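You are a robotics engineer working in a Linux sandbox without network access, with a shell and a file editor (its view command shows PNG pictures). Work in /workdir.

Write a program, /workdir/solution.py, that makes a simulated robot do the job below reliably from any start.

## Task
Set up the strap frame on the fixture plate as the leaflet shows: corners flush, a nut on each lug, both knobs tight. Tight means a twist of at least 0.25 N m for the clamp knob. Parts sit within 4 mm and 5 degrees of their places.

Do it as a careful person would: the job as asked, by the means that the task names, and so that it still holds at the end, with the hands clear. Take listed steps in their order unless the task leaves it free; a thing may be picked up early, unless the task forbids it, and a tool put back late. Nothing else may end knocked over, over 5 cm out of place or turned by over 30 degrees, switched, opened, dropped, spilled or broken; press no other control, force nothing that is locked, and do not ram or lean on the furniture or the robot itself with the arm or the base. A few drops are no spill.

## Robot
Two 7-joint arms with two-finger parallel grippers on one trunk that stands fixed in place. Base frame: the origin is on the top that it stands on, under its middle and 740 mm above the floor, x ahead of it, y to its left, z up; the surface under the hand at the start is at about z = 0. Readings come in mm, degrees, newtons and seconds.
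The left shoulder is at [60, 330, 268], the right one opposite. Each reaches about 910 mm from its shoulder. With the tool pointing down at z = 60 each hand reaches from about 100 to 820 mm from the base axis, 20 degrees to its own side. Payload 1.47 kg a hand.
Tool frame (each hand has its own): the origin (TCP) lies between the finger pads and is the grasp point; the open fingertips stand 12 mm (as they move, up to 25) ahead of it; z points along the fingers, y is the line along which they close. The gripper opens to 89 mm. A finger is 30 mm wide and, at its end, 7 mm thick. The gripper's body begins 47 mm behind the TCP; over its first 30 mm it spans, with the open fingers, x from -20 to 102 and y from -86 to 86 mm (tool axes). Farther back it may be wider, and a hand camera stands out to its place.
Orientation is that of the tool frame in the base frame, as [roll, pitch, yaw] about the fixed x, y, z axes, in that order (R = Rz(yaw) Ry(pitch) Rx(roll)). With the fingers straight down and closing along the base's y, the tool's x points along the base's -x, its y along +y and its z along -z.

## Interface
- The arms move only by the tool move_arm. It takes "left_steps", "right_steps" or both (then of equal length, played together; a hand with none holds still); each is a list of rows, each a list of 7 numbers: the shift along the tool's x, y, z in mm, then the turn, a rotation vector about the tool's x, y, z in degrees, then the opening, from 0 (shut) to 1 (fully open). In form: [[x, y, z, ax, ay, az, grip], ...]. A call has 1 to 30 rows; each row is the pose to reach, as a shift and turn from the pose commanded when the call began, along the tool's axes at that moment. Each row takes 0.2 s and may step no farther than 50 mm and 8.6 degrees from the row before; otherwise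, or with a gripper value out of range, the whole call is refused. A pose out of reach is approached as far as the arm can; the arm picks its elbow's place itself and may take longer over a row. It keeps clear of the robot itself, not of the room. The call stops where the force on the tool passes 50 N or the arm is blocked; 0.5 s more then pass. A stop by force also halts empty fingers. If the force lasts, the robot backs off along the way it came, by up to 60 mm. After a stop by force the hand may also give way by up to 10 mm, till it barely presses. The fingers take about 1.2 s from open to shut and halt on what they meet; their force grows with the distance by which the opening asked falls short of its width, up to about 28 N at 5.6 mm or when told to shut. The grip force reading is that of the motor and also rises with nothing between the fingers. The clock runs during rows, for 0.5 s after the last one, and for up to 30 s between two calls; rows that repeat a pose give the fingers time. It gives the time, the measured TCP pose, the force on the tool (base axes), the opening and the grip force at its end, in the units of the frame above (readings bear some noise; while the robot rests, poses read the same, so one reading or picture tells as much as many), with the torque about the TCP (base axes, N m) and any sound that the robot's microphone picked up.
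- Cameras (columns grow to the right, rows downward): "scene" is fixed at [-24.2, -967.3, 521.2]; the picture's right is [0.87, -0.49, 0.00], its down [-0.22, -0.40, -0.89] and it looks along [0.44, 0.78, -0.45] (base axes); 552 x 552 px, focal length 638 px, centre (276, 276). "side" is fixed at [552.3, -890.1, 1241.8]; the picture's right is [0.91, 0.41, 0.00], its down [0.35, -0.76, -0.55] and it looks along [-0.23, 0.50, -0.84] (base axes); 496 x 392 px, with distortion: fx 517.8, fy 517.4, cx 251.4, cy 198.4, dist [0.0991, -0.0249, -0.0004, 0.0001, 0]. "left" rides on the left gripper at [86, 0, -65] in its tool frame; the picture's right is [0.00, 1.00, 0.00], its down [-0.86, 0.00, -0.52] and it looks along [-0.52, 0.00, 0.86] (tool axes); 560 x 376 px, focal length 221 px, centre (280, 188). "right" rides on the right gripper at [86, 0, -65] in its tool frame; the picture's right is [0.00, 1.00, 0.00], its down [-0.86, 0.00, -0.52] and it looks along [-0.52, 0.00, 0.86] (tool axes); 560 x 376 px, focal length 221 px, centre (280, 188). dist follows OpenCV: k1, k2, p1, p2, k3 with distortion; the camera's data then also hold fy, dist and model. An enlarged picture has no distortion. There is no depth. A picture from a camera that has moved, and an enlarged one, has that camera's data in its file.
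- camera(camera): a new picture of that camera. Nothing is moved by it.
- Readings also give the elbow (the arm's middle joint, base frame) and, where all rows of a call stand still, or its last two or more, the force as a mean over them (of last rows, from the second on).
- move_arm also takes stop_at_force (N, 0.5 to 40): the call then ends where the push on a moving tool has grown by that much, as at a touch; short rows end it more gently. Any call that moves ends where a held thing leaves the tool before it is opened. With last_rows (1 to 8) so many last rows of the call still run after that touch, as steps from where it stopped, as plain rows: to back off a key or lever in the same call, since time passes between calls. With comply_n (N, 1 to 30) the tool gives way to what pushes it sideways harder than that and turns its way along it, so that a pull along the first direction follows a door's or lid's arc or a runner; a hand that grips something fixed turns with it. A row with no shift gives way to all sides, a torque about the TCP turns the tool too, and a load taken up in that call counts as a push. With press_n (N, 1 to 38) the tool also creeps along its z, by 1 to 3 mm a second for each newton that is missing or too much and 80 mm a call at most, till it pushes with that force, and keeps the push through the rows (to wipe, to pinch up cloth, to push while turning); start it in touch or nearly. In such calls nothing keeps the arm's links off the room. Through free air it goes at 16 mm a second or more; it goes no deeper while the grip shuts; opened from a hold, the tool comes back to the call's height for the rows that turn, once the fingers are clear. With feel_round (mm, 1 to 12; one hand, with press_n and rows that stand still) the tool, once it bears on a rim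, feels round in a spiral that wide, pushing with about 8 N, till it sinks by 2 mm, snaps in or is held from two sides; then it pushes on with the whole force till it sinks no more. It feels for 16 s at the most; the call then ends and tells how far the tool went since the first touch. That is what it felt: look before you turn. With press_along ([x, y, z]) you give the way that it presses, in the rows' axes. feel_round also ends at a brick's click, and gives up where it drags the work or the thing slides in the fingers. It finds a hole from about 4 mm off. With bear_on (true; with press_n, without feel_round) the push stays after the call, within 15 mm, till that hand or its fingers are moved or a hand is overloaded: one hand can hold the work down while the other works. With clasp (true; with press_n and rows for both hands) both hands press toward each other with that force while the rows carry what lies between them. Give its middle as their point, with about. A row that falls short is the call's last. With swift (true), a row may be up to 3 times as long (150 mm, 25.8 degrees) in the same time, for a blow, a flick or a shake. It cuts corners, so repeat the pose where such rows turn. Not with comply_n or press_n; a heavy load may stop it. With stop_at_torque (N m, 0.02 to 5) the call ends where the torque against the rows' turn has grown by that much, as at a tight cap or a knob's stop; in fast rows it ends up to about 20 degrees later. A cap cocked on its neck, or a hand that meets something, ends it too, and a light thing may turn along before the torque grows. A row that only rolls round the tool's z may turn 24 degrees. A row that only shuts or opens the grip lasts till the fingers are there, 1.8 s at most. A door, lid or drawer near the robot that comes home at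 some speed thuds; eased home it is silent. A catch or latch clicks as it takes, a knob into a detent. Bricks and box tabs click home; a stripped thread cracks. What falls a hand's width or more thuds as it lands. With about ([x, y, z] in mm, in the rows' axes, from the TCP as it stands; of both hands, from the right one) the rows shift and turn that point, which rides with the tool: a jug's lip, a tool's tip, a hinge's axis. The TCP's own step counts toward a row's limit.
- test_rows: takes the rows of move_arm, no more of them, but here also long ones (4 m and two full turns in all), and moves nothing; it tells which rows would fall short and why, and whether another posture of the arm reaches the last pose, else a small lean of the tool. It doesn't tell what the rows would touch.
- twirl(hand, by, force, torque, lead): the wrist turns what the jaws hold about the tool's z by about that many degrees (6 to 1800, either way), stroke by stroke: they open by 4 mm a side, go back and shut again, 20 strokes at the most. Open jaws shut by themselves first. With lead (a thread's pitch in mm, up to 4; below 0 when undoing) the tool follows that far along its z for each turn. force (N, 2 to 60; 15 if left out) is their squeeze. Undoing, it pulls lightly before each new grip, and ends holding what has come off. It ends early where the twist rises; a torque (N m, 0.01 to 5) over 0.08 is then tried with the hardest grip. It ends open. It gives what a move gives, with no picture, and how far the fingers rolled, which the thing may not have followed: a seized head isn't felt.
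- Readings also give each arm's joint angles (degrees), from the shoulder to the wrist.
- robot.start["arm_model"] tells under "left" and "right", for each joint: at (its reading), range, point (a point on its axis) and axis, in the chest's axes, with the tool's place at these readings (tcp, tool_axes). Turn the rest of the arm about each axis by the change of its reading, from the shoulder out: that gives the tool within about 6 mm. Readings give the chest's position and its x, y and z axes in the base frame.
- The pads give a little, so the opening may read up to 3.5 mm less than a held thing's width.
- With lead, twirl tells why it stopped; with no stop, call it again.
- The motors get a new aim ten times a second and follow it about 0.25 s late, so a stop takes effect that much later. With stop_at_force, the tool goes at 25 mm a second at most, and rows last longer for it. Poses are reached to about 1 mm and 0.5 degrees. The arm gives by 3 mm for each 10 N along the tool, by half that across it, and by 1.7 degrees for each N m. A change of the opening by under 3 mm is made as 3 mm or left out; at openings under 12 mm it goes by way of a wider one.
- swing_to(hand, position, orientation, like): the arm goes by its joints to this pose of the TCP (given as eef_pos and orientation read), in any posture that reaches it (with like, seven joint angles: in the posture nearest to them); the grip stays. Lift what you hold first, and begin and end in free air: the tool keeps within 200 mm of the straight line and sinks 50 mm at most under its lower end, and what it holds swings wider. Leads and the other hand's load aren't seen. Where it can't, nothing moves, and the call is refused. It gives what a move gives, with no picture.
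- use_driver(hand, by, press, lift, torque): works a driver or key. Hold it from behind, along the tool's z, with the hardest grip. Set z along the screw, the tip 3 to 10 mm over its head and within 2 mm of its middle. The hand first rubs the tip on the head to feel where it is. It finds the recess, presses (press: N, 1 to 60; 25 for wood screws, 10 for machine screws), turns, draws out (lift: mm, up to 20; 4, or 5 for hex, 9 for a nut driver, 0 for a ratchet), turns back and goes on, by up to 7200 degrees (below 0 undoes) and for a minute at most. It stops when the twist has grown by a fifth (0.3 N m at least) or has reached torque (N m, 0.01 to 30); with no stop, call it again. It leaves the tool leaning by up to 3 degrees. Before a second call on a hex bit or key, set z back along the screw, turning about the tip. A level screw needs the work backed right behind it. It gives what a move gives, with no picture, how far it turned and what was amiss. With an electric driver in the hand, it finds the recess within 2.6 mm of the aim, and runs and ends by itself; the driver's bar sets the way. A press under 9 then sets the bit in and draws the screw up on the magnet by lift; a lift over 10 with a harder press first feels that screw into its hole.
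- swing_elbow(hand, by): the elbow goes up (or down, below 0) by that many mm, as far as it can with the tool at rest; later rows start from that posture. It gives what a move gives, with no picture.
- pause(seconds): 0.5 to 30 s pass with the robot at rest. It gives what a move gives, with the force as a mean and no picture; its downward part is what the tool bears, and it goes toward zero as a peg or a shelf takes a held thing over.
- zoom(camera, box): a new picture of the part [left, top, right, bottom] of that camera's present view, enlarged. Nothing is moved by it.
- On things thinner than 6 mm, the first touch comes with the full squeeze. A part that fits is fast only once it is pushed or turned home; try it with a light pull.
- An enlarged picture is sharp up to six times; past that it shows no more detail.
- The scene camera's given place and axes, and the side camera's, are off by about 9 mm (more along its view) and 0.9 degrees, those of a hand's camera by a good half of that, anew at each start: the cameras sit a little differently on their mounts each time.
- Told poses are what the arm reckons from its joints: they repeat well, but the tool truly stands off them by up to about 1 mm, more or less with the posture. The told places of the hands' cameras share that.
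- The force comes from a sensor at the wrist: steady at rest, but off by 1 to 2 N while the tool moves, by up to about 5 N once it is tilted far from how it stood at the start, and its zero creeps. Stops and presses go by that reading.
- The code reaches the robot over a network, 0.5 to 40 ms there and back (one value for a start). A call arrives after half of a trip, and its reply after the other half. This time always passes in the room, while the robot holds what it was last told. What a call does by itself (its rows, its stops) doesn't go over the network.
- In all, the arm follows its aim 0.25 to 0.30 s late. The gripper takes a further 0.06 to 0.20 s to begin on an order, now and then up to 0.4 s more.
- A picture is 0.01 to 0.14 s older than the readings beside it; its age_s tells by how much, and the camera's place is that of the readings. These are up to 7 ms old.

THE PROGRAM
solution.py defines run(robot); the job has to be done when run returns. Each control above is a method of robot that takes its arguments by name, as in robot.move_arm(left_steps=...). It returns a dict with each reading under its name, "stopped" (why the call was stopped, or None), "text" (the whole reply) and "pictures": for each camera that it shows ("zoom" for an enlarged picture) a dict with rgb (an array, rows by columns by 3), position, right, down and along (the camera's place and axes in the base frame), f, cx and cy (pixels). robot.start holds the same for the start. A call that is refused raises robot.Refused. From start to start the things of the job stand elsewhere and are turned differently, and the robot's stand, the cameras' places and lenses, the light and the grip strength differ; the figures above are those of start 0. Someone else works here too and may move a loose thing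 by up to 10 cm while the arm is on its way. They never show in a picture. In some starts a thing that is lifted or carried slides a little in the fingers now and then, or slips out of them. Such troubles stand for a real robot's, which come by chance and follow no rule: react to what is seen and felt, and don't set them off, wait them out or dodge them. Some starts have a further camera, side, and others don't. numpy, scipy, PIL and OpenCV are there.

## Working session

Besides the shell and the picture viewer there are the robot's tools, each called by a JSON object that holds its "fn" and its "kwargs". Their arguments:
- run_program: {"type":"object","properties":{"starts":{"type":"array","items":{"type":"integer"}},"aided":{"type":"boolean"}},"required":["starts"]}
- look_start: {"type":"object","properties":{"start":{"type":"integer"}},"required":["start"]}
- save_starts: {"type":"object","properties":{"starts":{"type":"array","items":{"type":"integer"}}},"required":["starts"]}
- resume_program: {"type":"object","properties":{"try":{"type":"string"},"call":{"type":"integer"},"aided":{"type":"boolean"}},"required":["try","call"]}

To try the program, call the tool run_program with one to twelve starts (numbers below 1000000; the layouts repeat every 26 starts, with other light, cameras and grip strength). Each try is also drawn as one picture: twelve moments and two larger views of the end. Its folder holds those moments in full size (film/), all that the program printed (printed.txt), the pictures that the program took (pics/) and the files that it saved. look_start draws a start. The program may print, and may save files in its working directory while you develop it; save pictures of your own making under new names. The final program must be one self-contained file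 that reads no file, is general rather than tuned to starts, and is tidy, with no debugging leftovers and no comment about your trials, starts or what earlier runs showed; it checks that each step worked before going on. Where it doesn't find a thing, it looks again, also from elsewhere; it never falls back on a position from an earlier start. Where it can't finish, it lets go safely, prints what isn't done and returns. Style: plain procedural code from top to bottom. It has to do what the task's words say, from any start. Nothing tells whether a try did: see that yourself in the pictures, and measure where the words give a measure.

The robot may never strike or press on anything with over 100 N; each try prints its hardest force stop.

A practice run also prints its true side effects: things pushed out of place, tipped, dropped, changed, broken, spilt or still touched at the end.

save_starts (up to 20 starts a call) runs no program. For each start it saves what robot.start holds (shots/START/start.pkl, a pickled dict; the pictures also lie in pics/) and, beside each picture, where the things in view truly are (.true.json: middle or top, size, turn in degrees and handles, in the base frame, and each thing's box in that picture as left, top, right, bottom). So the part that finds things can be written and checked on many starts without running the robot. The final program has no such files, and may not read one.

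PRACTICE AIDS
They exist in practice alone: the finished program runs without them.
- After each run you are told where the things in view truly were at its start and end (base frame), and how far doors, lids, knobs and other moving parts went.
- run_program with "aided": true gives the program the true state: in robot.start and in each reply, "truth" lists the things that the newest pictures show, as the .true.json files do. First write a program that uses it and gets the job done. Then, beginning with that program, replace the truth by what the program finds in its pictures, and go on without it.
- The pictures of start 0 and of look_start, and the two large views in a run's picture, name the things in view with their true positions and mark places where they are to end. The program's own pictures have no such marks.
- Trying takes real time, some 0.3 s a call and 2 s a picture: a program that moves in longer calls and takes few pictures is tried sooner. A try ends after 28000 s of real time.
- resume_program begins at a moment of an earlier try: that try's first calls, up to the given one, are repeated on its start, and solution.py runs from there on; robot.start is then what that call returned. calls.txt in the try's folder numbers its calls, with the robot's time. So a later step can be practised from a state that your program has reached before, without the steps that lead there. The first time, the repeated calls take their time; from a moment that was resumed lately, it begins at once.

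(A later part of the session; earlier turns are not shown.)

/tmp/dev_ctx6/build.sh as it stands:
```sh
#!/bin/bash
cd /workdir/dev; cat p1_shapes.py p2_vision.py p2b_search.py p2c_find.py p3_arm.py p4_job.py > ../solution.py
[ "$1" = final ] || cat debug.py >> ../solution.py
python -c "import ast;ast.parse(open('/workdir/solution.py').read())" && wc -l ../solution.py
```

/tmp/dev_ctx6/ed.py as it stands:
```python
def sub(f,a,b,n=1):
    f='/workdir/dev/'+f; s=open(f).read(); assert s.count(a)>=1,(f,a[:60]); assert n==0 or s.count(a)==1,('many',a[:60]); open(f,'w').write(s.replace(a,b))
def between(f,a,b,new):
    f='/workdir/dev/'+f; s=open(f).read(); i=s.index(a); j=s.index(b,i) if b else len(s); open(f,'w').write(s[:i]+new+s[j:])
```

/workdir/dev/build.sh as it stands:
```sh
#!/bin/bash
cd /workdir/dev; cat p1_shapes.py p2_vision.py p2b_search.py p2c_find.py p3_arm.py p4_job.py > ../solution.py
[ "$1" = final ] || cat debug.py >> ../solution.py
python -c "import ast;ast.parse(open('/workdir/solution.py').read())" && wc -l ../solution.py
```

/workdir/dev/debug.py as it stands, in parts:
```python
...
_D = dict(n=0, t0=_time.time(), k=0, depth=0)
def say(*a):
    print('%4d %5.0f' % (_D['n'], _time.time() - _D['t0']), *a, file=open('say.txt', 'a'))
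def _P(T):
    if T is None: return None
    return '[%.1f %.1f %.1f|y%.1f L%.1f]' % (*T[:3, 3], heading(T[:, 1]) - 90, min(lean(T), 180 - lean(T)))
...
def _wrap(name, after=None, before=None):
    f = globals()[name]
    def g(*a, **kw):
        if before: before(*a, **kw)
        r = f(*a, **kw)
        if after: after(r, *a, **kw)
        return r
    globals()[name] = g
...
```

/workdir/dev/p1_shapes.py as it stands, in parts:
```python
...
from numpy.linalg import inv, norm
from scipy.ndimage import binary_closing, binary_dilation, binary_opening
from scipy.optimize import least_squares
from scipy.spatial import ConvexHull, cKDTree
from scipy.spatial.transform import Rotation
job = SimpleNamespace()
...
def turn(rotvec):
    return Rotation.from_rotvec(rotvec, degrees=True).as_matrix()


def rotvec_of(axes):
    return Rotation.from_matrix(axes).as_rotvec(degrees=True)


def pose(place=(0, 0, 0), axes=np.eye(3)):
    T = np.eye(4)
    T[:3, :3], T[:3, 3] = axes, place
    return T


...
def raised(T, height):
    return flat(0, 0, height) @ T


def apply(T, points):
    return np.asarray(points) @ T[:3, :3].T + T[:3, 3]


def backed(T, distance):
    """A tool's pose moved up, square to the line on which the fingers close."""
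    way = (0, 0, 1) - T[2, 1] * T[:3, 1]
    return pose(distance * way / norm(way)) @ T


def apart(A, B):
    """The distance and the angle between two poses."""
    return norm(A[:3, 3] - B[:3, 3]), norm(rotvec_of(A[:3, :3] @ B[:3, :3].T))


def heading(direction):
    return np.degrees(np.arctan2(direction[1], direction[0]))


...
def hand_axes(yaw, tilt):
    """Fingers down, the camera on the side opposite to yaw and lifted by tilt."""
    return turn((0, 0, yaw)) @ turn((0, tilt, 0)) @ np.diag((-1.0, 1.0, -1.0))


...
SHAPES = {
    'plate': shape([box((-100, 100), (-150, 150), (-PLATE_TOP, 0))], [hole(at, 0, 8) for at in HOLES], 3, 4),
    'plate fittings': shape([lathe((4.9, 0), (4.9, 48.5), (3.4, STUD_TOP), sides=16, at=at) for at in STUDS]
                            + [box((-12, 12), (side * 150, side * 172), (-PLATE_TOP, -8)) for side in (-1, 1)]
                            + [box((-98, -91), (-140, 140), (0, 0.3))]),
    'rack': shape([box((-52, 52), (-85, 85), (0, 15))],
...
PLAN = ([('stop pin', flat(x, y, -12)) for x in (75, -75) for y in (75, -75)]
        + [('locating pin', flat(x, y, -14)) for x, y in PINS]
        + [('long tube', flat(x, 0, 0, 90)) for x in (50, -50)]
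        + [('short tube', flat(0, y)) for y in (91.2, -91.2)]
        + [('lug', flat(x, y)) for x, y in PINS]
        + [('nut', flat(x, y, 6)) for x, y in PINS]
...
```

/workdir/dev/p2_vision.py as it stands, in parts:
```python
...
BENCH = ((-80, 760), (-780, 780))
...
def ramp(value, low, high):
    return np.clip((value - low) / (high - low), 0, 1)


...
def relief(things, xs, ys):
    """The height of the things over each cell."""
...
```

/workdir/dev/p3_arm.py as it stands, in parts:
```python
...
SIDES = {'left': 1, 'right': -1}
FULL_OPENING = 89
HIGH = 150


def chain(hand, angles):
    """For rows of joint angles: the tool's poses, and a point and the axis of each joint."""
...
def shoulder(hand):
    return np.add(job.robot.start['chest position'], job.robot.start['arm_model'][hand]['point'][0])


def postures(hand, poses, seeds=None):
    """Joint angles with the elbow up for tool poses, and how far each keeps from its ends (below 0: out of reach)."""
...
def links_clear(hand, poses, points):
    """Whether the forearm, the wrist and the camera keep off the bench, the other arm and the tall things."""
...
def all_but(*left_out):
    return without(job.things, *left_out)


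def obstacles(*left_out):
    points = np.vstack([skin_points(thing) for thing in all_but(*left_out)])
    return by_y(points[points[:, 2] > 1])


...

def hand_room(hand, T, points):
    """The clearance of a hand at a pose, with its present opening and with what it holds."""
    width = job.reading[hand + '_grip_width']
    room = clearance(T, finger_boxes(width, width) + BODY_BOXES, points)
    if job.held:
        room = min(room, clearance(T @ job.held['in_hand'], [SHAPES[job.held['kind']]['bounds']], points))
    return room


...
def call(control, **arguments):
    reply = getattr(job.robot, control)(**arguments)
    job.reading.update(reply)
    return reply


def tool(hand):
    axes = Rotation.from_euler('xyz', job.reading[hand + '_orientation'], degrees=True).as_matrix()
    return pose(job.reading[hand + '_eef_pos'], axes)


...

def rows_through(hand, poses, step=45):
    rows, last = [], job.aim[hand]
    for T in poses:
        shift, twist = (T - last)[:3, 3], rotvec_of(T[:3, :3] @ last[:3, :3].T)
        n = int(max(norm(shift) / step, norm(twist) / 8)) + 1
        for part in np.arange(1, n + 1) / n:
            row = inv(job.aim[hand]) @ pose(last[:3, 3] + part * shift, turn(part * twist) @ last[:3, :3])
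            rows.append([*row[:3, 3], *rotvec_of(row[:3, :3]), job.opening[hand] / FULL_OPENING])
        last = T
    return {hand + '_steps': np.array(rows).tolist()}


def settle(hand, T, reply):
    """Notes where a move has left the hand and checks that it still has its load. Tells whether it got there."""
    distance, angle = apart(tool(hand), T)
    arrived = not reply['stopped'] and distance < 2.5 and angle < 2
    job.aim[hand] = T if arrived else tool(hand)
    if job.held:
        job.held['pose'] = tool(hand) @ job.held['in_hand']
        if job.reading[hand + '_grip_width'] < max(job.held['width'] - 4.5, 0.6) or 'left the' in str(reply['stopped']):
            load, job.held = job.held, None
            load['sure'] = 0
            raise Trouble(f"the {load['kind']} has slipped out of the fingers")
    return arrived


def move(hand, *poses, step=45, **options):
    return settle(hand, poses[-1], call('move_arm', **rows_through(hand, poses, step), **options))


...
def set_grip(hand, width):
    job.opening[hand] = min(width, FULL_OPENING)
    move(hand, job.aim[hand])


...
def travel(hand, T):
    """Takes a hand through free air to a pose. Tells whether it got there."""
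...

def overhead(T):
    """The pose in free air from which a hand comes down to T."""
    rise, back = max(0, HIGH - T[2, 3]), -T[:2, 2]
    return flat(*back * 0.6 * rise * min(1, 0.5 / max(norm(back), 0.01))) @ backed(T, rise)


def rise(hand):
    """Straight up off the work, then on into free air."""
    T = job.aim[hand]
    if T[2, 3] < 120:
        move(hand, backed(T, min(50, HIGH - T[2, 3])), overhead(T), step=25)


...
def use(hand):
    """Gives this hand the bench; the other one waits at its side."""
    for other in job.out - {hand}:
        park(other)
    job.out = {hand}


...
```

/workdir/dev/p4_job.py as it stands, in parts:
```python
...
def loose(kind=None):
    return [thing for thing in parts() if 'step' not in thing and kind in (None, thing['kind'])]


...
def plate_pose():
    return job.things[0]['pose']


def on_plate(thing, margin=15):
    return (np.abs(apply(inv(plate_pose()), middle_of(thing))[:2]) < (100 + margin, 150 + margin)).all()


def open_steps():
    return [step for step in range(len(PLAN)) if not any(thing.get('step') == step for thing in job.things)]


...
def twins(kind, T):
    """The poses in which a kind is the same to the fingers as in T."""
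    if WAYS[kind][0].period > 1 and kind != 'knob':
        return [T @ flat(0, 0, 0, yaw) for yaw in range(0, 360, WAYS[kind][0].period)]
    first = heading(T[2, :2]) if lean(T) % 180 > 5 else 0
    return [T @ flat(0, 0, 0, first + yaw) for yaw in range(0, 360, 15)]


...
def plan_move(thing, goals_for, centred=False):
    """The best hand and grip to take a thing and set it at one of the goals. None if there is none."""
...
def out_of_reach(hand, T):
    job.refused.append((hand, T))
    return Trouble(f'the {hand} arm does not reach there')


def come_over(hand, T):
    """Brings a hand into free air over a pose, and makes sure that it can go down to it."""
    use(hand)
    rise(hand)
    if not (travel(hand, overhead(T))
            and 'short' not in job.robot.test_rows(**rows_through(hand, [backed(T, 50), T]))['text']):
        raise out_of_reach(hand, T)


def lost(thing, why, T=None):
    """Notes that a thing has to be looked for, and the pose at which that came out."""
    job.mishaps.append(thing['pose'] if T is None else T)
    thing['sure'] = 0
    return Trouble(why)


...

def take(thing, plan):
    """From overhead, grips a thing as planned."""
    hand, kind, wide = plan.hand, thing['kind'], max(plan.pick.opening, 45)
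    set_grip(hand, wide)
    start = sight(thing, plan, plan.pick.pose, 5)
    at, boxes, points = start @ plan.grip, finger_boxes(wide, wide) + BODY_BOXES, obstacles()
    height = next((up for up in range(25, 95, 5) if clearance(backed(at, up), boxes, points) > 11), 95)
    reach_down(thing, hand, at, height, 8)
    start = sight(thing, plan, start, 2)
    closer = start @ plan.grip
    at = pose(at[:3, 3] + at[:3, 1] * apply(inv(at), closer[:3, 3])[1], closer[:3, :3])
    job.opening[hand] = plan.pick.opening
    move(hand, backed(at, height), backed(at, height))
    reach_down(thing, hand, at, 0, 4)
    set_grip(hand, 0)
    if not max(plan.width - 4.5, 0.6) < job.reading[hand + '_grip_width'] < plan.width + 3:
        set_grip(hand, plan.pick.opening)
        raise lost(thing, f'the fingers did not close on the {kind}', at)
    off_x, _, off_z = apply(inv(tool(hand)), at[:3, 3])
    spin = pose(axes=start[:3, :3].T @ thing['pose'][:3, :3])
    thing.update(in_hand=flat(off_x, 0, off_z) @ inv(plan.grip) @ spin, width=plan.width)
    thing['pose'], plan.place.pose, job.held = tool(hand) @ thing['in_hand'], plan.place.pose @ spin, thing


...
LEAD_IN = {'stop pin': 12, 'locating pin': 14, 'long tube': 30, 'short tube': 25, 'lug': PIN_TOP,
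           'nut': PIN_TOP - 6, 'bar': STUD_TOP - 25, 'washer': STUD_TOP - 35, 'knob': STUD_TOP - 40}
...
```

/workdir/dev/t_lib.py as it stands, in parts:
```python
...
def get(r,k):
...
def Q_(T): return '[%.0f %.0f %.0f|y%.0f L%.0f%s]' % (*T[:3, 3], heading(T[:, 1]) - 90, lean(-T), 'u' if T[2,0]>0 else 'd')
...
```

```bash
cd /workdir
rm -rf dev_old4; mkdir dev_old4; cp dev/p*.py dev/debug.py dev_old4/; cat dev/t_lib.py dev/t_steps.py dev/ed.py; 
grep -h "check_hold" runs/02[34]_*/say.txt | awk '{print}' | python3 -c "
import sys,re
for l in sys.stdin:
    m=re.search(r'check_hold (.*) share (\S+) d \[(.*?)\] \[(.*?)\]',l)
    d=[float(x) for x in m[3].split()]; r=[float(x) for x in m[4].split()]
    if float(m[2])>0.55 and (max(map(abs,d))>2.5 or max(map(abs,r))>4): print(l.strip()[:120])
" | head -40
```

```text
import sys,pickle,time,os,json,glob
exec(''.join(open('/workdir/dev/'+f).read() for f in('p1_shapes.py','p2_vision.py','p2b_search.py','p2c_find.py','p3_arm.py','p4_job.py')))
from PIL import Image
np.set_printoptions(suppress=True,linewidth=170,precision=2)
exec('def crop'+open('/workdir/dev/t_off.py').read().split('def crop')[1])
def rundir(r): return sorted(glob.glob(f'/workdir/runs/{r}*'))[-1] if not os.path.isdir(f'/workdir/runs/{r}') else f'/workdir/runs/{r}'
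def get(r,k):
    f=sorted(glob.glob(rundir(r)+'/d/'+('%03d_*'%k if isinstance(k,int) else '*'+k+'*')))[0]; d=pickle.load(open(f,'rb'))
    if 'job' in d: job.__dict__.update(d['job'])
    if 'things' in d: job.__dict__.update(d)
    for t in getattr(job,'things',[]):
        if 'place' in t: t['step'] = min((k for k in range(len(PLAN)) if PLAN[k][0] == t['kind']), key=lambda k: norm((PLAN[k][1] - t['place'])[:2, 3]))
    if getattr(job,'things',None) and job.things[0]['kind']=='plate' and not any(t['kind']=='wall' for t in job.things): job.things.insert(2,dict(kind='wall',pose=job.things[0]['pose']))
    if 'tint' in d: job.table_tint=d['tint']
    if 'start' in d: job.robot=SimpleNamespace(start=d['start'])
    return d
def P_(T): return '[%.1f %.1f %.1f|y%.1f L%.1f]' % (*T[:3, 3], heading(T[:, 1]) - 90, lean(T))
def show(r):
    return r and '%s cost %.1f w%.0f pick %s -> %s tool %s open %.0f/%.0f hover %.1f grip %s' % (r.hand, r.cost, r.width, Q_(r.pick.pose @ r.grip), P_(r.place.pose), Q_(r.place.pose @ r.grip), r.pick.opening, r.place.opening, r.place.hover, apply(r.grip,(0,0,finger_reach(r.width))).round(1))
def Q_(T): return '[%.0f %.0f %.0f|y%.0f L%.0f%s]' % (*T[:3, 3], heading(T[:, 1]) - 90, lean(-T), 'u' if T[2,0]>0 else 'd')
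def plan_for(thing,step):
    t=time.time(); goals=[(0,T) for T in twins(thing['kind'],plate_pose()@PLAN[step][1])]
    p=plan_move(thing,lambda h,g:goals,thing['kind']=='knob'); how='fit'; t1=time.time()
    if not p: p=plan_set_down(thing); how='ASIDE'
    print(' ',thing['kind'],P_(thing['pose']),how,'%.0f+%.0fs'%(t1-t,time.time()-t1),show(p),flush=True); return p
# plan every step in order from a stock pickle
exec(open('/workdir/dev/t_lib.py').read())
for r in sys.argv[1:]:
    get(r,'stock'); job.mishaps=[]; job.refused=[]; print(r)
    for step,(kind,place) in enumerate(PLAN):
        c=loose(kind)
        if not c: print('  none',kind); continue
        th=max(c,key=lambda t:t['sure']); t=time.time(); goals=[(0,T) for T in twins(kind,plate_pose()@place)]
        p=plan_move(th,lambda h,g:goals,kind=='knob')
        if not p or p.cost>5 or p.place.hover or min(p.pick.opening,p.place.opening)<p.width+10 or kind=='nut' or time.time()-t>8: print(' ',step,kind,P_(th['pose']),'%.0fs'%(time.time()-t),show(p),flush=True)
        th.update(step=step,pose=p.place.pose if p else plate_pose()@place)
def sub(f,a,b,n=1):
    f='/workdir/dev/'+f; s=open(f).read(); assert s.count(a)>=1,(f,a[:60]); assert n==0 or s.count(a)==1,('many',a[:60]); open(f,'w').write(s.replace(a,b))
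def between(f,a,b,new):
    f='/workdir/dev/'+f; s=open(f).read(); i=s.index(a); j=s.index(b,i) if b else len(s); open(f,'w').write(s[:i]+new+s[j:])
236   468    fit 56 check_hold locating pin share 0.66 d [-2.2  0.1  2.8] [-0.   0.2 -0. ]
332   564    fit 88 check_hold long tube share 0.76 d [-0.6 -0.4  3.7] [-0.  -2.1 -0.2]
252   479    fit 44 check_hold stop pin share 0.78 d [ 0.7 -0.   1.9] [0. 6. 0.]
452   682    fit 118 check_hold short tube share 0.65 d [-4.9 -0.7  4.8] [-0.1 -3.7  0. ]
252   436    fit 44 check_hold stop pin share 0.90 d [ 3.1  0.  -3.9] [-0.1  1.  -0. ]
532   714    fit 130 check_hold short tube share 0.67 d [-4.9  0.6  4.6] [ 0.1 -3.4  0. ]
214   411    fit 43 check_hold stop pin share 0.58 d [ 7.  -0.1 -5.8] [ -0.  -11.8  -0. ]
216   413    fit 45 check_hold stop pin share 0.61 d [ 4.5 -0.1 -3.7] [-0.  -7.9  0. ]
314   517    fit 76 check_hold long tube share 0.66 d [-5.2  0.   0.2] [ 0.  -0.1 -0. ]
471   661    fit 138 check_hold short tube share 0.61 d [-7.9  0.   7.3] [ 0.  -5.4 -0.3]
121   372    fit 10 check_hold stop pin share 0.58 d [ 4.5  0.1 -3.5] [-0.  -7.4  0. ]
405   752    fit 120 check_hold short tube share 0.59 d [-1.2 -0.  -2.8] [-0.  -5.4  0. ]
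265   551    fit 28 check_hold stop pin share 0.64 d [ 5.  -0.  -4.7] [-0.  -6.9  0. ]
520   920    fit 94 check_hold long tube share 0.80 d [-2.8 -0.2  0.6] [-0.3  0.2  0.4]
660  1078    fit 149 check_hold short tube share 0.68 d [-4.7  0.6  4.2] [ 0.1 -3.2  0.1]
478   841    fit 109 check_hold short tube share 0.61 d [-5.4 -0.3  5. ] [-0.  -3.5  0.1]
493   930    fit 122 check_hold short tube share 0.57 d [-1.2  0.  -2.9] [ 0.  -5.4 -0. ]
773  1278    fit 210 check_hold washer share 0.82 d [ 2.6 -0.3 -1. ] [ 0.1 -0.2 -0. ]
797  1310    fit 221 check_hold washer share 0.77 d [ 2.8 -0.7 -0.6] [ 0.1 -0.2 -0. ]
316   612    fit 52 check_hold stop pin share 0.65 d [0.3 0.  4.3] [-0. 10. -0.]
489   856    fit 109 check_hold short tube share 0.59 d [-1.5  0.  -3.9] [ 0.  -7.2 -0. ]
357   629    fit 87 check_hold long tube share 0.91 d [ 2.9 -0.2  1.6] [0.1 0.4 0.1]
485   783    fit 121 check_hold short tube share 0.61 d [-0.9  0.  -2.8] [-0.  -4.6 -0. ]
308   605    fit 55 check_hold stop pin share 0.61 d [ 0.6 -0.1  4. ] [ 0.   9.9 -0. ]
495   845    fit 120 check_hold short tube share 0.58 d [-1.1 -0.  -4.4] [-0. -7.  0.]
1230  2251    fit 217 check_hold stop pin share 0.62 d [-0.2 -0.1  4.7] [-0.  10.1 -0. ]
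```

```bash
cd /workdir && PYTHONPATH=$PYTHONPATH:/workdir/dev python - <<'E'
from ed import *
sub('p1_shapes.py','from scipy.ndimage import binary_closing, binary_dilation, binary_opening\nfrom scipy.optimize import least_squares\n',
 'from scipy.ndimage import binary_closing, binary_dilation, binary_opening, distance_transform_edt, maximum_filter1d\nfrom scipy.optimize import least_squares\nfrom scipy.sparse.csgraph import dijkstra\n')
sub('p3_arm.py','''HIGH = 150
''','''HIGH = 150
TALLEST_PART = 50
''')
sub('p3_arm.py','def hand_room(hand, T, points):','def hand_room(hand, T, points, bench=0):')
sub('p3_arm.py','BODY_BOXES, points)\n    if job.held:','BODY_BOXES, points, bench)\n    if job.held:')
sub('p3_arm.py',"['bounds']], points))\n    return room","['bounds']], points, bench))\n    return room")
between('p3_arm.py','def rows_through(','def settle(','''def steps_through(poses, step=45):
    """The poses after the first, with as many between them as it takes to make each step fit a row."""
    steps = []
    for last, T in zip(poses, poses[1:]):
        shift, twist = (T - last)[:3, 3], rotvec_of(T[:3, :3] @ last[:3, :3].T)
        n = int(max(norm(shift) / step, norm(twist) / 8)) + 1
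        steps += [pose(last[:3, 3] + part * shift, turn(part * twist) @ last[:3, :3])
                  for part in np.arange(1, n + 1) / n]
    return steps


def rows_through(hand, poses, step=45):
    rows = inv(job.aim[hand]) @ np.array(steps_through([job.aim[hand], *poses], step))
    grip = job.opening[hand] / FULL_OPENING
    return {hand + '_steps': np.array([[*row[:3, 3], *rotvec_of(row[:3, :3]), grip] for row in rows]).tolist()}


def can_follow(hand, poses):
    return 'short' not in job.robot.test_rows(**rows_through(hand, poses))['text']


''')
sub('p3_arm.py','''def overhead(T):''','''def track(hand, start, end):
    """Points along a way over the bench that shuns the plate, the tall things and the ends of the arm's reach,
    and the toll for passing each."""
    xs, ys = (np.arange(low, high, 15.0) for low, high in BENCH)
    cells = np.array([(x, y) for x in xs for y in ys])
    from_plate, from_tall = (15 * distance_transform_edt(relief(things, xs, ys) < height).ravel()
                             for things, height in ((job.things[:1], 1), (all_but(job.held), 88)))
    toll = (1 + 5 * ramp(from_plate, 60, 15) + 10 * ramp(from_tall, 135, 60)
            + 20 * ramp(np.abs(norm(cells - shoulder(hand)[:2], axis=1) - 460), 220, 320))
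    tree = cKDTree(cells)
    links = tree.sparse_distance_matrix(tree, 36, output_type='coo_matrix')
    links.data *= toll[links.row] + toll[links.col]
    first, last = tree.query([start, end])[1]
    onward, way = dijkstra(links, indices=last, return_predecessors=True)[1], [first]
    while way[-1] != last:
        way.append(onward[way[-1]])
    return np.vstack([start, cells[way[1:-1]], end]), toll[[first, *way[1:-1], last]]


def attitude(hand, T):
    """How far a hand is turned from facing away from its shoulder, and how it leans besides."""
    yaw = heading(T[:, 1]) - 90
    return ((yaw - heading(T[:3, 3] - shoulder(hand))) % 360, *rotvec_of(hand_axes(yaw, 0).T @ T[:3, :3]))


def low_path(hand, T):
    """Poses that take the load to just over T, no higher than need be. None if there is no room for that."""
    here, points, poses = job.aim[hand], obstacles(job.held), []
    places, toll = track(hand, here[:2, 3], T[:2, 3])
    before, after, turned = np.array(attitude(hand, here)), attitude(hand, T), np.cumsum([0, *toll[1:] ** -2])
    stations = np.hstack([places, before + np.outer(turned / turned[-1], after - before)])
    rows = np.arange(len(places)) + turned / turned[-1] * norm(after - before) / 7
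    margin = 12 + SHAPES[job.held['kind']]['radius'] / 7
    for x, y, yaw, *leaning in np.transpose([np.interp(np.linspace(0, rows[-1], int(rows[-1]) + 2), rows, values)
                                             for values in stations.T]):
        P = pose((x, y, 0), hand_axes(yaw + heading((x, y) - shoulder(hand)[:2]), 0) @ turn(leaning))
        while (room := hand_room(hand, P, points, TALLEST_PART)) < margin:
            P = raised(P, margin + 2 - room)
            if P[2, 3] > 220:
                return None
        poses.append(P)
    poses = np.array(poses)
    poses[[0, -1], 2, 3] = np.maximum(poses[[0, -1], 2, 3], (here[2, 3], T[2, 3]))
    poses[:, 2, 3] = maximum_filter1d(poses[:, 2, 3], 5)
    return poses if postures(hand, poses)[1].min() >= 0 else None


def carry(hand, T):
    """Takes the load low and round the work to just over a pose. Tells whether it got there."""
    path = low_path(hand, T)
    if path is None or not move(hand, path[0], step=25):
        return False
    steps = steps_through(path)
    return all(can_follow(hand, steps[k:k + 20]) and move(hand, *steps[k:k + 20]) for k in range(0, len(steps), 20))


def overhead(T):''')
between('p4_job.py','def come_over(','def lost(','''def come_over(hand, T):
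    """Brings a hand into free air over a pose, and makes sure that it can go down to it."""
    use(hand)
    there = job.held and carry(hand, raised(T, 22))
    if not there:
        rise(hand)
        there = travel(hand, overhead(T))
    if not (there and can_follow(hand, [backed(T, 50), T])):
        raise out_of_reach(hand, T)


''')
sub('p4_job.py','''    take(thing, plan)
    rise(plan.hand)
''','''    take(thing, plan)
    move(plan.hand, backed(job.aim[plan.hand], 50), step=25)
''')
E
cat > dev/t_carry.py <<'E'
# low paths for the planned moves of logged step states
exec(open('/workdir/dev/t_lib.py').read())
def one(th,p,step):
    hand=p.hand; at=p.pick.pose@p.grip
    job.aim={hand:backed(at,50)}; job.reading={hand+'_grip_width':p.width}
    th['in_hand']=inv(p.grip); old=th['pose']; th['pose']=backed(at,50)@th['in_hand']; job.held=th
    t=time.time(); T=raised(raised(p.place.pose,LEAD_IN[th['kind']]+p.place.hover)@p.grip,22); path=low_path(hand,T); job.held=None; th['pose']=old
    return path,T,time.time()-t
import matplotlib; matplotlib.use('Agg')
for r in sys.argv[1:]:
    get(r,'stock'); job.mishaps=[]; job.refused=[]; job.held=None; print(r)
    img=np.full((420,780,3),255,np.uint8); px=lambda p:(int(390-p[1]/2),int(380-p[0]/2))
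    xs,ys=(np.arange(l,h,2.) for l,h in BENCH); img[:]=(255-np.clip(relief(job.things,xs,ys)*2,0,200))[::-1,::-1,None]
    for step,(kind,place) in enumerate(PLAN):
        c=loose(kind)
        if not c: print('  none',kind); continue
        th=max(c,key=lambda t:t['sure']); goals=[(0,T) for T in twins(kind,plate_pose()@place)]
        p=plan_move(th,lambda h,g:goals,kind=='knob')
        if p:
            path,T,dt=one(th,p,step)
            if path is None: print('  ',step,kind,p.hand,'NO PATH',Q_(p.pick.pose@p.grip),Q_(T),np.round(attitude(p.hand,p.pick.pose@p.grip)),np.round(attitude(p.hand,T)))
            else:
                low=[apply(P@th['in_hand'],SHAPES[kind]['corners'])[:,2].min() for P in path]
                e=apart(path[-1],raised(T,path[-1][2,3]-T[2,3])),apart(path[0],raised(job.aim[p.hand],path[0][2,3]-job.aim[p.hand][2,3]))
                if max(low)>100 or np.max(e)>0.1 or dt>2: print('  ',step,kind,len(steps_through(path)),'low %.0f..%.0f end %.0f'%(min(low),max(low),path[-1][2,3]),'%.1fs'%dt,np.round(e,2).ravel())
                cv2.polylines(img,[np.array([px(P[:2,3]) for P in path])],False,(255,0,0) if p.hand=='left' else (0,120,0),1)
        th.update(step=step,pose=p.place.pose if p else plate_pose()@place)
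    Image.fromarray(img).save(f'/tmp/carry_{r}.png')
ims=[np.array(Image.open(f'/tmp/carry_{r}.png')) for r in sys.argv[1:5]]
while len(ims)%2: ims.append(ims[0]*0)
Image.fromarray(np.vstack([np.hstack(ims[k:k+2]) for k in range(0,len(ims),2)])).save('/workdir/m1.png')
E
sed -i '/matplotlib/d' dev/t_carry.py; OMP_NUM_THREADS=1 python dev/t_carry.py 024_start62 024_start58 024_start55 024_start53
```

```text
024_start62
   10 lug right NO PATH [412 -53 35|y-90 L0d] [357 304 97|y-90 L0d] [232.   0.   0.  -0.] [205.   0.   0.  -0.]
   15 bar left NO PATH [124 454 31|y-125 L24d] [338 129 121|y-180 L24d] [173.   0. -24.   0.] [216.   0. -24.   0.]
   18 knob left NO PATH [266 -298 35|y-259 L0d] [332 229 125|y-195 L0d] [173.   0.   0.  -0.] [185.   0.   0.   0.]
024_start58
   7 long tube left NO PATH [87 163 33|y-154 L30u] [282 -31 103|y-90 L30u] [287.   0.  30.  -0.] [328.   0.  30.  -0.]
   10 lug right NO PATH [412 -313 35|y-90 L0d] [357 106 97|y-90 L0d] [268.   0.   0.  -0.] [214.   0.   0.   0.]
024_start55
024_start53
```

View /workdir/m1.png

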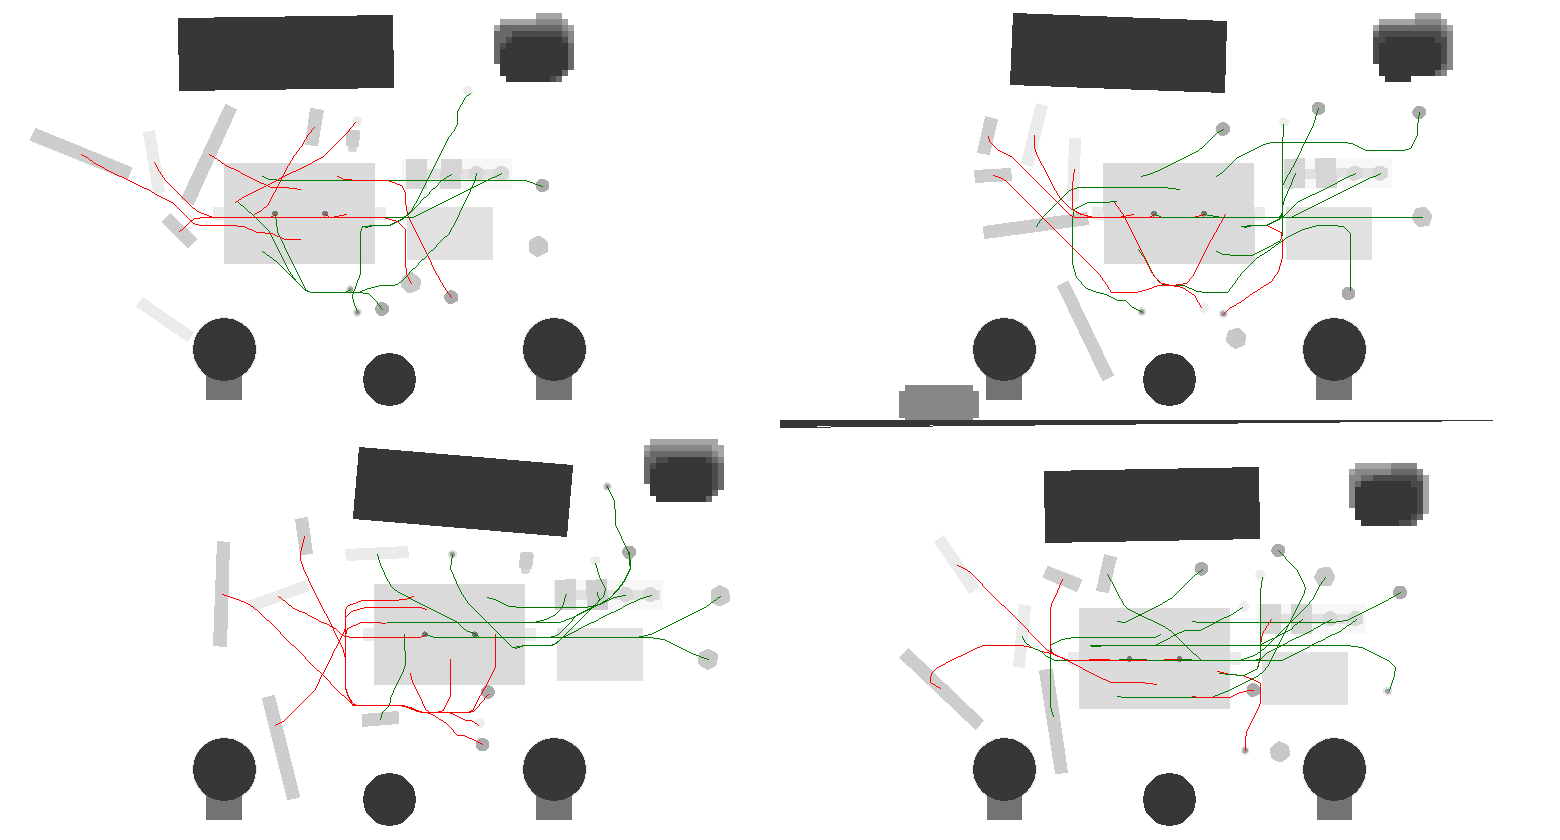

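```bash
cd /workdir && cat > /tmp/dbg.py <<'E'
s=open('/workdir/dev/t_carry.py').read()
s=s.replace("def one(","""_post=postures
def postures(hand,poses,seeds=None):
    r=_post(hand,poses,seeds)
    if sys._getframe(1).f_code.co_name=='low_path' and r[1].min()<0:
        for k in np.flatnonzero(r[1]<0)[::3]: print('      ',k,len(poses),Q_(poses[k]),r[0][k].round(),links_clear(hand,*chain(hand,r[0][k:k+1])[:2]))
    return r
def one(""")
exec(s)
E
OMP_NUM_THREADS=1 python /tmp/dbg.py 024_start62 024_start58 024_start60 024_start61 024_start56 023_start26 023_start31 023_start33 023_start37 023_start38 023_start54
```

```text
024_start62
       19 30 [175 155 91|y-76 L0d] [ 78.  16.  -1. 121.   0.  43. -27.] [False]
       22 30 [208 196 91|y-80 L0d] [ 75.  24.  -1. 109.   0.  47. -26.] [False]
   10 lug right NO PATH [412 -53 35|y-90 L0d] [357 304 97|y-90 L0d] [232.   0.   0.  -0.] [205.   0.   0.  -0.]
   15 bar left NO PATH [124 454 31|y-125 L24d] [338 129 121|y-180 L24d] [173.   0. -24.   0.] [216.   0. -24.   0.]
       1 27 [252 -273 103|y-259 L0d] [72. 39. -0. 83.  0. 58. -6.] [False]
   18 knob left NO PATH [266 -298 35|y-259 L0d] [332 229 125|y-195 L0d] [173.   0.   0.  -0.] [185.   0.   0.   0.]
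024_start58
   7 long tube left NO PATH [87 163 33|y-154 L30u] [282 -31 103|y-90 L30u] [287.   0.  30.  -0.] [328.   0.  30.  -0.]
       30 42 [179 158 91|y-54 L0d] [ 78.  17.  -2. 120.   1.  43. -50.] [False]
       33 42 [233 195 91|y-64 L0d] [ 73.  25.  -1. 107.   1.  48. -44.] [False]
   10 lug right NO PATH [412 -313 35|y-90 L0d] [357 106 97|y-90 L0d] [268.   0.   0.  -0.] [214.   0.   0.   0.]
024_start60
       17 22 [192 182 110|y-101 L6d] [ 76.  23.  -0. 106.  -0.  57.  -3.] [False]
       20 22 [236 226 110|y-104 L6d] [73. 33. -0. 90. -0. 63. -3.] [False]
   2 stop pin right NO PATH [115 -96 42|y-110 L6d] [257 256 82|y-105 L6d] [173.   0.  -6.  -0.] [184.   0.  -6.   0.]
       19 30 [175 155 91|y-76 L0d] [ 78.  16.  -1. 121.   0.  43. -27.] [False]
       22 30 [208 196 91|y-80 L0d] [ 75.  24.  -1. 109.   0.  47. -26.] [False]
   10 lug right NO PATH [412 -52 35|y-90 L0d] [357 305 97|y-90 L0d] [232.   0.   0.  -0.] [205.   0.   0.  -0.]
   14 bar right NO PATH [141 237 30|y77 L30d] [340 230 120|y-180 L30d] [355.   0. -30.   0.] [117.  -0. -30.  -0.]
024_start61
       16 25 [310 351 117|y-50 L36d] [-17. -46. -16. 177.  36.  44.  75.] [ True]
       19 25 [305 276 133|y-64 L36d] [ -1. -52. -15. 177.  32.  46.  83.] [ True]
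       22 25 [280 191 133|y-83 L36d] [ 22. -49. -16. 177.  33.  43.  84.] [ True]
   7 long tube left NO PATH [168 419 36|y-70 L36d] [280 147 106|y-90 L36d] [250.   0. -36.   0.] [310.  -0. -36.  -0.]
       22 30 [175 156 91|y-75 L0d] [ 78.  16.  -1. 121.   0.  43. -29.] [False]
   10 lug right NO PATH [410 -102 35|y-90 L0d] [355 255 97|y-90 L0d] [237.   0.   0.  -0.] [207.   0.   0.   0.]
024_start56
       20 31 [175 156 91|y-76 L0d] [ 78.  16.  -1. 121.   0.  43. -28.] [False]
       23 31 [208 197 91|y-80 L0d] [ 75.  24.  -1. 109.   0.  47. -26.] [False]
   10 lug right NO PATH [412 -115 35|y-90 L0d] [357 304 97|y-90 L0d] [239.   0.   0.  -0.] [205.   0.   0.   0.]
023_start26
   9 short tube 19 low 70..146 end 102 0.1s [0. 0. 0. 0.]
023_start31
       14 22 [175 157 109|y-109 L12d] [ 76.  22.   0. 106.   1.  64.   5.] [False]
       17 22 [194 184 109|y-103 L12d] [76. 28. -0. 97. -0. 67. -2.] [False]
       20 22 [236 227 109|y-104 L12d] [73. 39. -0. 80. -1. 73. -3.] [False]
   2 stop pin right NO PATH [98 30 42|y-152 L12d] [257 257 82|y-105 L12d] [124.   0. -12.   0.] [184.   0. -12.   0.]
       21 33 [175 147 91|y-74 L0d] [ 77.  15.  -1. 123.   0.  43. -30.] [False]
       24 33 [194 184 91|y-79 L0d] [ 76.  21.  -1. 113.   0.  46. -26.] [False]
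   10 lug right NO PATH [417 -50 35|y-73 L0d] [356 304 97|y-90 L0d] [249.   0.   0.   0.] [205.   0.   0.  -0.]
023_start33
   7 long tube left NO PATH [164 380 40|y-85 L42d] [281 20 110|y-90 L42d] [249.  -0. -42.  -0.] [324.  -0. -42.  -0.]
023_start37
       26 34 [175 157 91|y-72 L0d] [ 78.  17.  -1. 120.   0.  43. -31.] [False]
   10 lug right NO PATH [411 -216 36|y-90 L1d] [357 203 97|y-90 L0d] [252.   1.  -1.  -0.] [209.   0.   0.   0.]
023_start38
   3 stop pin right NO PATH [378 -254 37|y-176 L40d] [241 20 83|y-225 L36u] [170.  14. -38.  -5.] [72. -0. 36.  0.]
       30 40 [175 117 113|y-108 L24d] [ 75.  25.   0. 102.   1.  77.   2.] [False]
       33 40 [175 108 113|y-90 L24d] [ 78.  23.  -1. 105.  -5.  76. -10.] [False]
   7 long tube right NO PATH [192 253 34|y87 L24d] [280 90 104|y-90 L24d] [ 10.   0. -24.   0.] [208.   0. -24.   0.]
       24 32 [175 155 91|y-73 L0d] [ 78.  16.  -1. 121.   0.  43. -31.] [False]
   10 lug right NO PATH [409 -154 35|y-91 L0d] [355 206 97|y-90 L0d] [242.   0.   0.  -0.] [209.   0.   0.  -0.]
023_start54
```

```bash
cd /workdir && PYTHONPATH=$PYTHONPATH:/workdir/dev python - <<'E'
from ed import *
between('p3_arm.py','    toll = (1 + 5','    tree = cKDTree','''    own, other = (norm(cells - shoulder(name)[:2], axis=1) for name in sorted(SIDES, key=lambda name: name != hand))
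    toll = (1 + 7 * ramp(from_plate, 50, 10) + 10 * ramp(from_tall, 130, 60)
            + 20 * ramp(np.abs(own - 475), 225, 325) + 30 * ramp(other, 310, 190))
''')
sub('p3_arm.py','shuns the plate, the tall things and the ends of the arm\'s reach,\n    and the toll','shuns the plate, the tall things, the other arm and the ends of\n    this one\'s reach, and the toll')
E
OMP_NUM_THREADS=1 python /tmp/dbg.py 024_start62 024_start58 024_start60 024_start61 024_start56 023_start26 023_start31 023_start33 023_start37 023_start38 023_start54 024_start53 024_start55
```

```text
024_start62
   15 bar left NO PATH [124 454 31|y-125 L24d] [338 129 121|y-180 L24d] [173.   0. -24.   0.] [216.   0. -24.   0.]
024_start58
   7 long tube left NO PATH [87 163 33|y-154 L30u] [282 -31 103|y-90 L30u] [287.   0.  30.  -0.] [328.   0.  30.  -0.]
024_start60
   14 bar right NO PATH [141 237 30|y77 L30d] [340 230 120|y-180 L30d] [355.   0. -30.   0.] [117.  -0. -30.  -0.]
024_start61
       17 27 [310 346 117|y-52 L36d] [-16. -45. -16. 177.  36.  44.  75.] [ True]
       20 27 [310 307 133|y-56 L36d] [ -8. -52. -15. 177.  32.  46.  83.] [ True]
       23 27 [293 221 133|y-76 L36d] [ 14. -50. -16. 177.  33.  44.  84.] [ True]
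   7 long tube left NO PATH [168 419 36|y-70 L36d] [280 147 106|y-90 L36d] [250.   0. -36.   0.] [310.  -0. -36.  -0.]
024_start56
023_start26
   9 short tube 20 low 70..146 end 118 0.1s [0. 0. 0. 0.]
023_start31
023_start33
       12 39 [398 -225 113|y-189 L24d] [ 51.  74.  10.  19.   8. 104.  46.] [ True]
       15 39 [423 -225 113|y-201 L24d] [48. 65. 13. 36.  2. 97. 35.] [ True]
       18 39 [449 -216 113|y-211 L24d] [ 49.  66.   7.  33.   2. 102.  22.] [ True]
       21 39 [475 -161 113|y-213 L24d] [ 46.  67.   5.  30.   2. 105.  16.] [ True]
   4 locating pin left NO PATH [201 -285 46|y-177 L24d] [361 102 86|y-210 L24d] [260.   0. -24.   0.] [187.   0. -24.   0.]
   7 long tube left NO PATH [164 380 40|y-85 L42d] [281 20 110|y-90 L42d] [249.  -0. -42.  -0.] [324.  -0. -42.  -0.]
023_start37
023_start38
   3 stop pin right NO PATH [378 -254 37|y-176 L40d] [241 20 83|y-225 L36u] [170.  14. -38.  -5.] [72. -0. 36.  0.]
023_start54
024_start53
024_start55
```

View /workdir/m1.png

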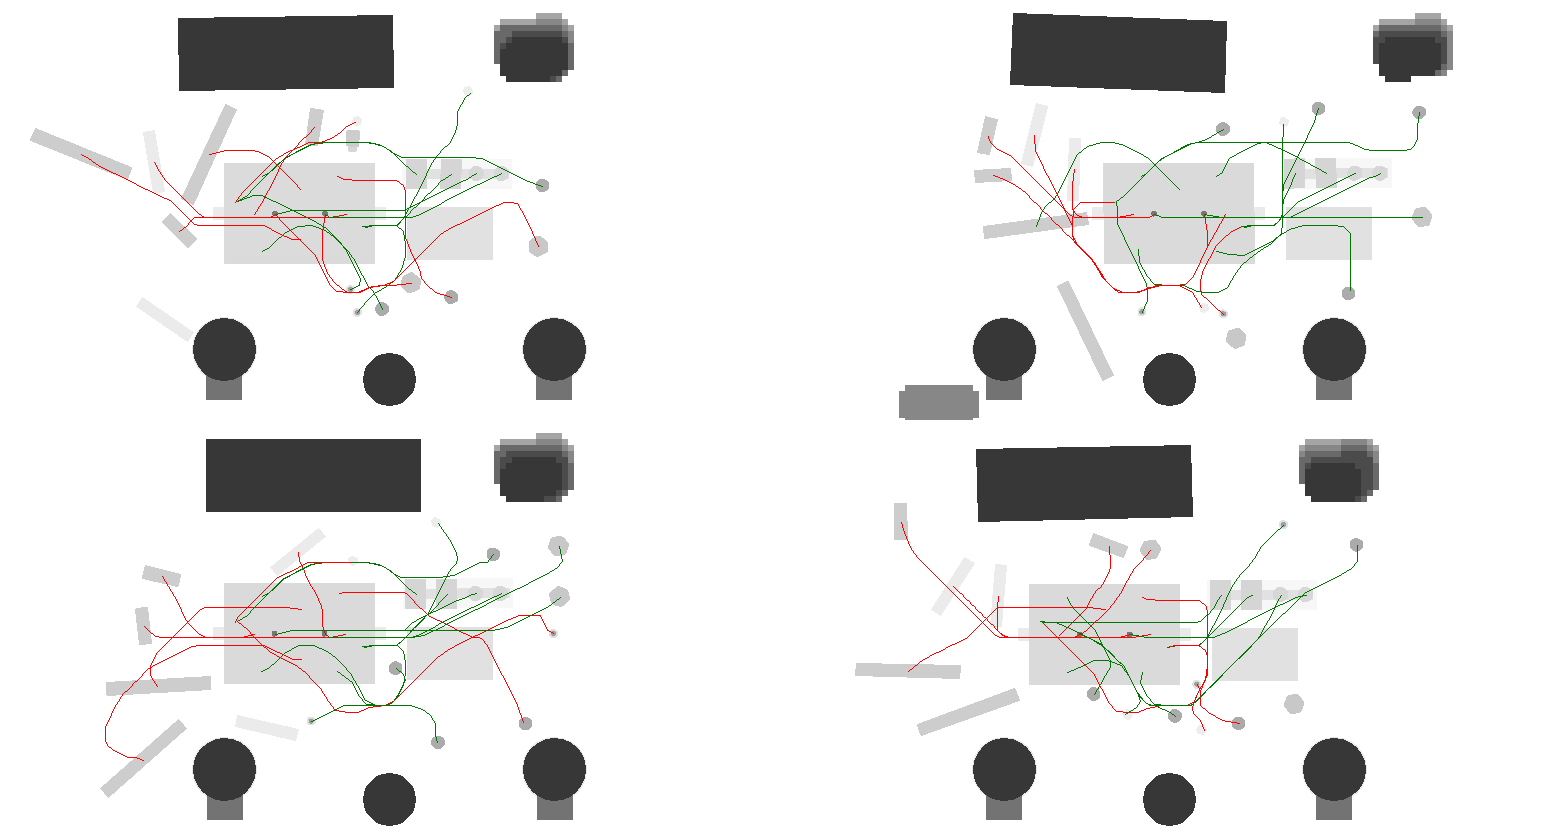

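```bash
cd /workdir && PYTHONPATH=$PYTHONPATH:/workdir/dev python - <<'E'
from ed import *
between('debug.py',"_DROPS = '/workdir",None,'''_wrap('carry', lambda r, h, T: r or say('   NO ROUTE low', h, _P(T)))
_wrap('low_path', lambda r, h, T: r is None or say('   low path', len(r), 'z %.0f..%.0f' % (r[:, 2, 3].min(), r[:, 2, 3].max())))
_DROPS = '/workdir/dev/drops.txt'
if _os.path.exists(_DROPS):
    _rng = np.random.default_rng(); _dropped = set(); _carry = carry; _MAX_TROUBLES = 40
    def carry(hand, T):
        import sys
        step = open_steps()[0]
        if not _dropped:
            _D['plan'] = eval(open(_DROPS).read(), dict(rng=_rng)); _dropped.add(-1); say('DROPS', _D['plan'])
        path = low_path(hand, T) if step in _D['plan'] and step not in _dropped and sys._getframe(2).f_code.co_name == 'seat' else None
        if path is None or len(path) < 6: return _carry(hand, T)
        _dropped.add(step); move(hand, path[0], step=25); steps = steps_through(path)
        w = np.array([1 + 9 * on_plate(dict(job.held, pose=P @ job.held['in_hand']), 0) for P in steps[3:]], float)
        k = _rng.choice(len(w), p=w / w.sum()) + 1
        for j in range(0, k - 4, 20): move(hand, *steps[j:min(j + 20, k - 4)])
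        rows = rows_through(hand, steps[max(0, k - 4):k + 3])
        for row in rows[hand + '_steps'][-3:]: row[6] = min(1, (job.held['width'] + 12) / 89)
        say('DROP', job.held['kind'], _P(steps[k + 1]), 'plate xy', apply(inv(plate_pose()), steps[k + 1][:3, 3]))
        call('move_arm', **rows); job.aim[hand] = tool(hand); set_grip(hand, 0)
''')
E
dev/build.sh
```

```text
2124 ../solution.py
```

{"fn": "run_program", "kwargs": {"starts": [62]}}

```text
start 62: the program ran to its end; ended at 1724 s after 1202 calls; force stops 0; side effects: none; picture: runs/025_start62/film.png
truly, at the start (base frame, mm): stop pin middle [140.0, 15.0, 21.0], turned -143.0 degrees; stop pin middle [387.0, -304.0, 21.0], turned 134.0 degrees; stop pin middle [163.0, -122.0, 21.0], turned 13.0 degrees; stop pin middle [476.0, 75.0, 12.0], turned 89.0 degrees; locating pin middle [134.0, 65.0, 24.0], turned 129.0 degrees; strap lug middle [411.0, -52.0, 18.0], turned -90.0 degrees; weld nut middle [576.0, -156.0, 5.0], turned -109.0 degrees; long frame tube middle [450.0, 617.0, 13.0], turned -112.0 degrees; short frame tube middle [296.0, 421.0, 13.0], turned 136.0 degrees; clamp bar middle [434.0, 472.0, 5.0], turned -81.0 degrees; thick washer middle [411.0, -172.0, 18.0], turned -90.0 degrees; locating pin middle [180.0, 79.0, 24.0], turned 10.0 degrees; strap lug middle [410.0, -122.0, 18.0], turned -91.0 degrees; weld nut middle [516.0, 66.0, 5.0], turned 79.0 degrees; long frame tube middle [450.0, 361.0, 13.0], turned -25.0 degrees; short frame tube middle [504.0, 151.0, 13.0], turned 81.0 degrees
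truly, at the end (base frame, mm): stop pin middle [406.0, 255.0, 27.0], turned -77.0 degrees; stop pin middle [256.0, 255.0, 27.0], turned -157.0 degrees; stop pin middle [406.0, 105.0, 27.0], turned 53.0 degrees; stop pin middle [256.0, 105.0, 27.0], turned -116.0 degrees; locating pin middle [306.0, 55.0, 28.0], turned 116.0 degrees; strap lug middle [356.0, 304.0, 21.0], turned -90.0 degrees; weld nut middle [357.0, 305.0, 29.0], turned -90.0 degrees; long frame tube middle [282.0, 180.0, 31.0], turned 90.0 degrees; short frame tube middle [331.0, 270.0, 31.0], turned 90.0 degrees; clamp bar middle [332.0, 229.0, 48.0], turned -90.0 degrees; thick washer middle [331.0, 230.0, 55.0], turned -135.0 degrees; locating pin middle [356.0, 305.0, 28.0], turned 10.0 degrees; strap lug middle [306.0, 55.0, 21.0], turned -90.0 degrees; weld nut middle [306.0, 55.0, 29.0], turned 90.0 degrees; long frame tube middle [381.0, 180.0, 31.0], turned -90.0 degrees; short frame tube middle [332.0, 88.0, 31.0], turned 90.0 degrees
Trying again: the locating pin has slipped out of the fingers.
Trying again: the long tube has slipped out of the fingers.
Trying again: the short tube has slipped out of the fingers.
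The frame is set up and both knobs are tight.
```

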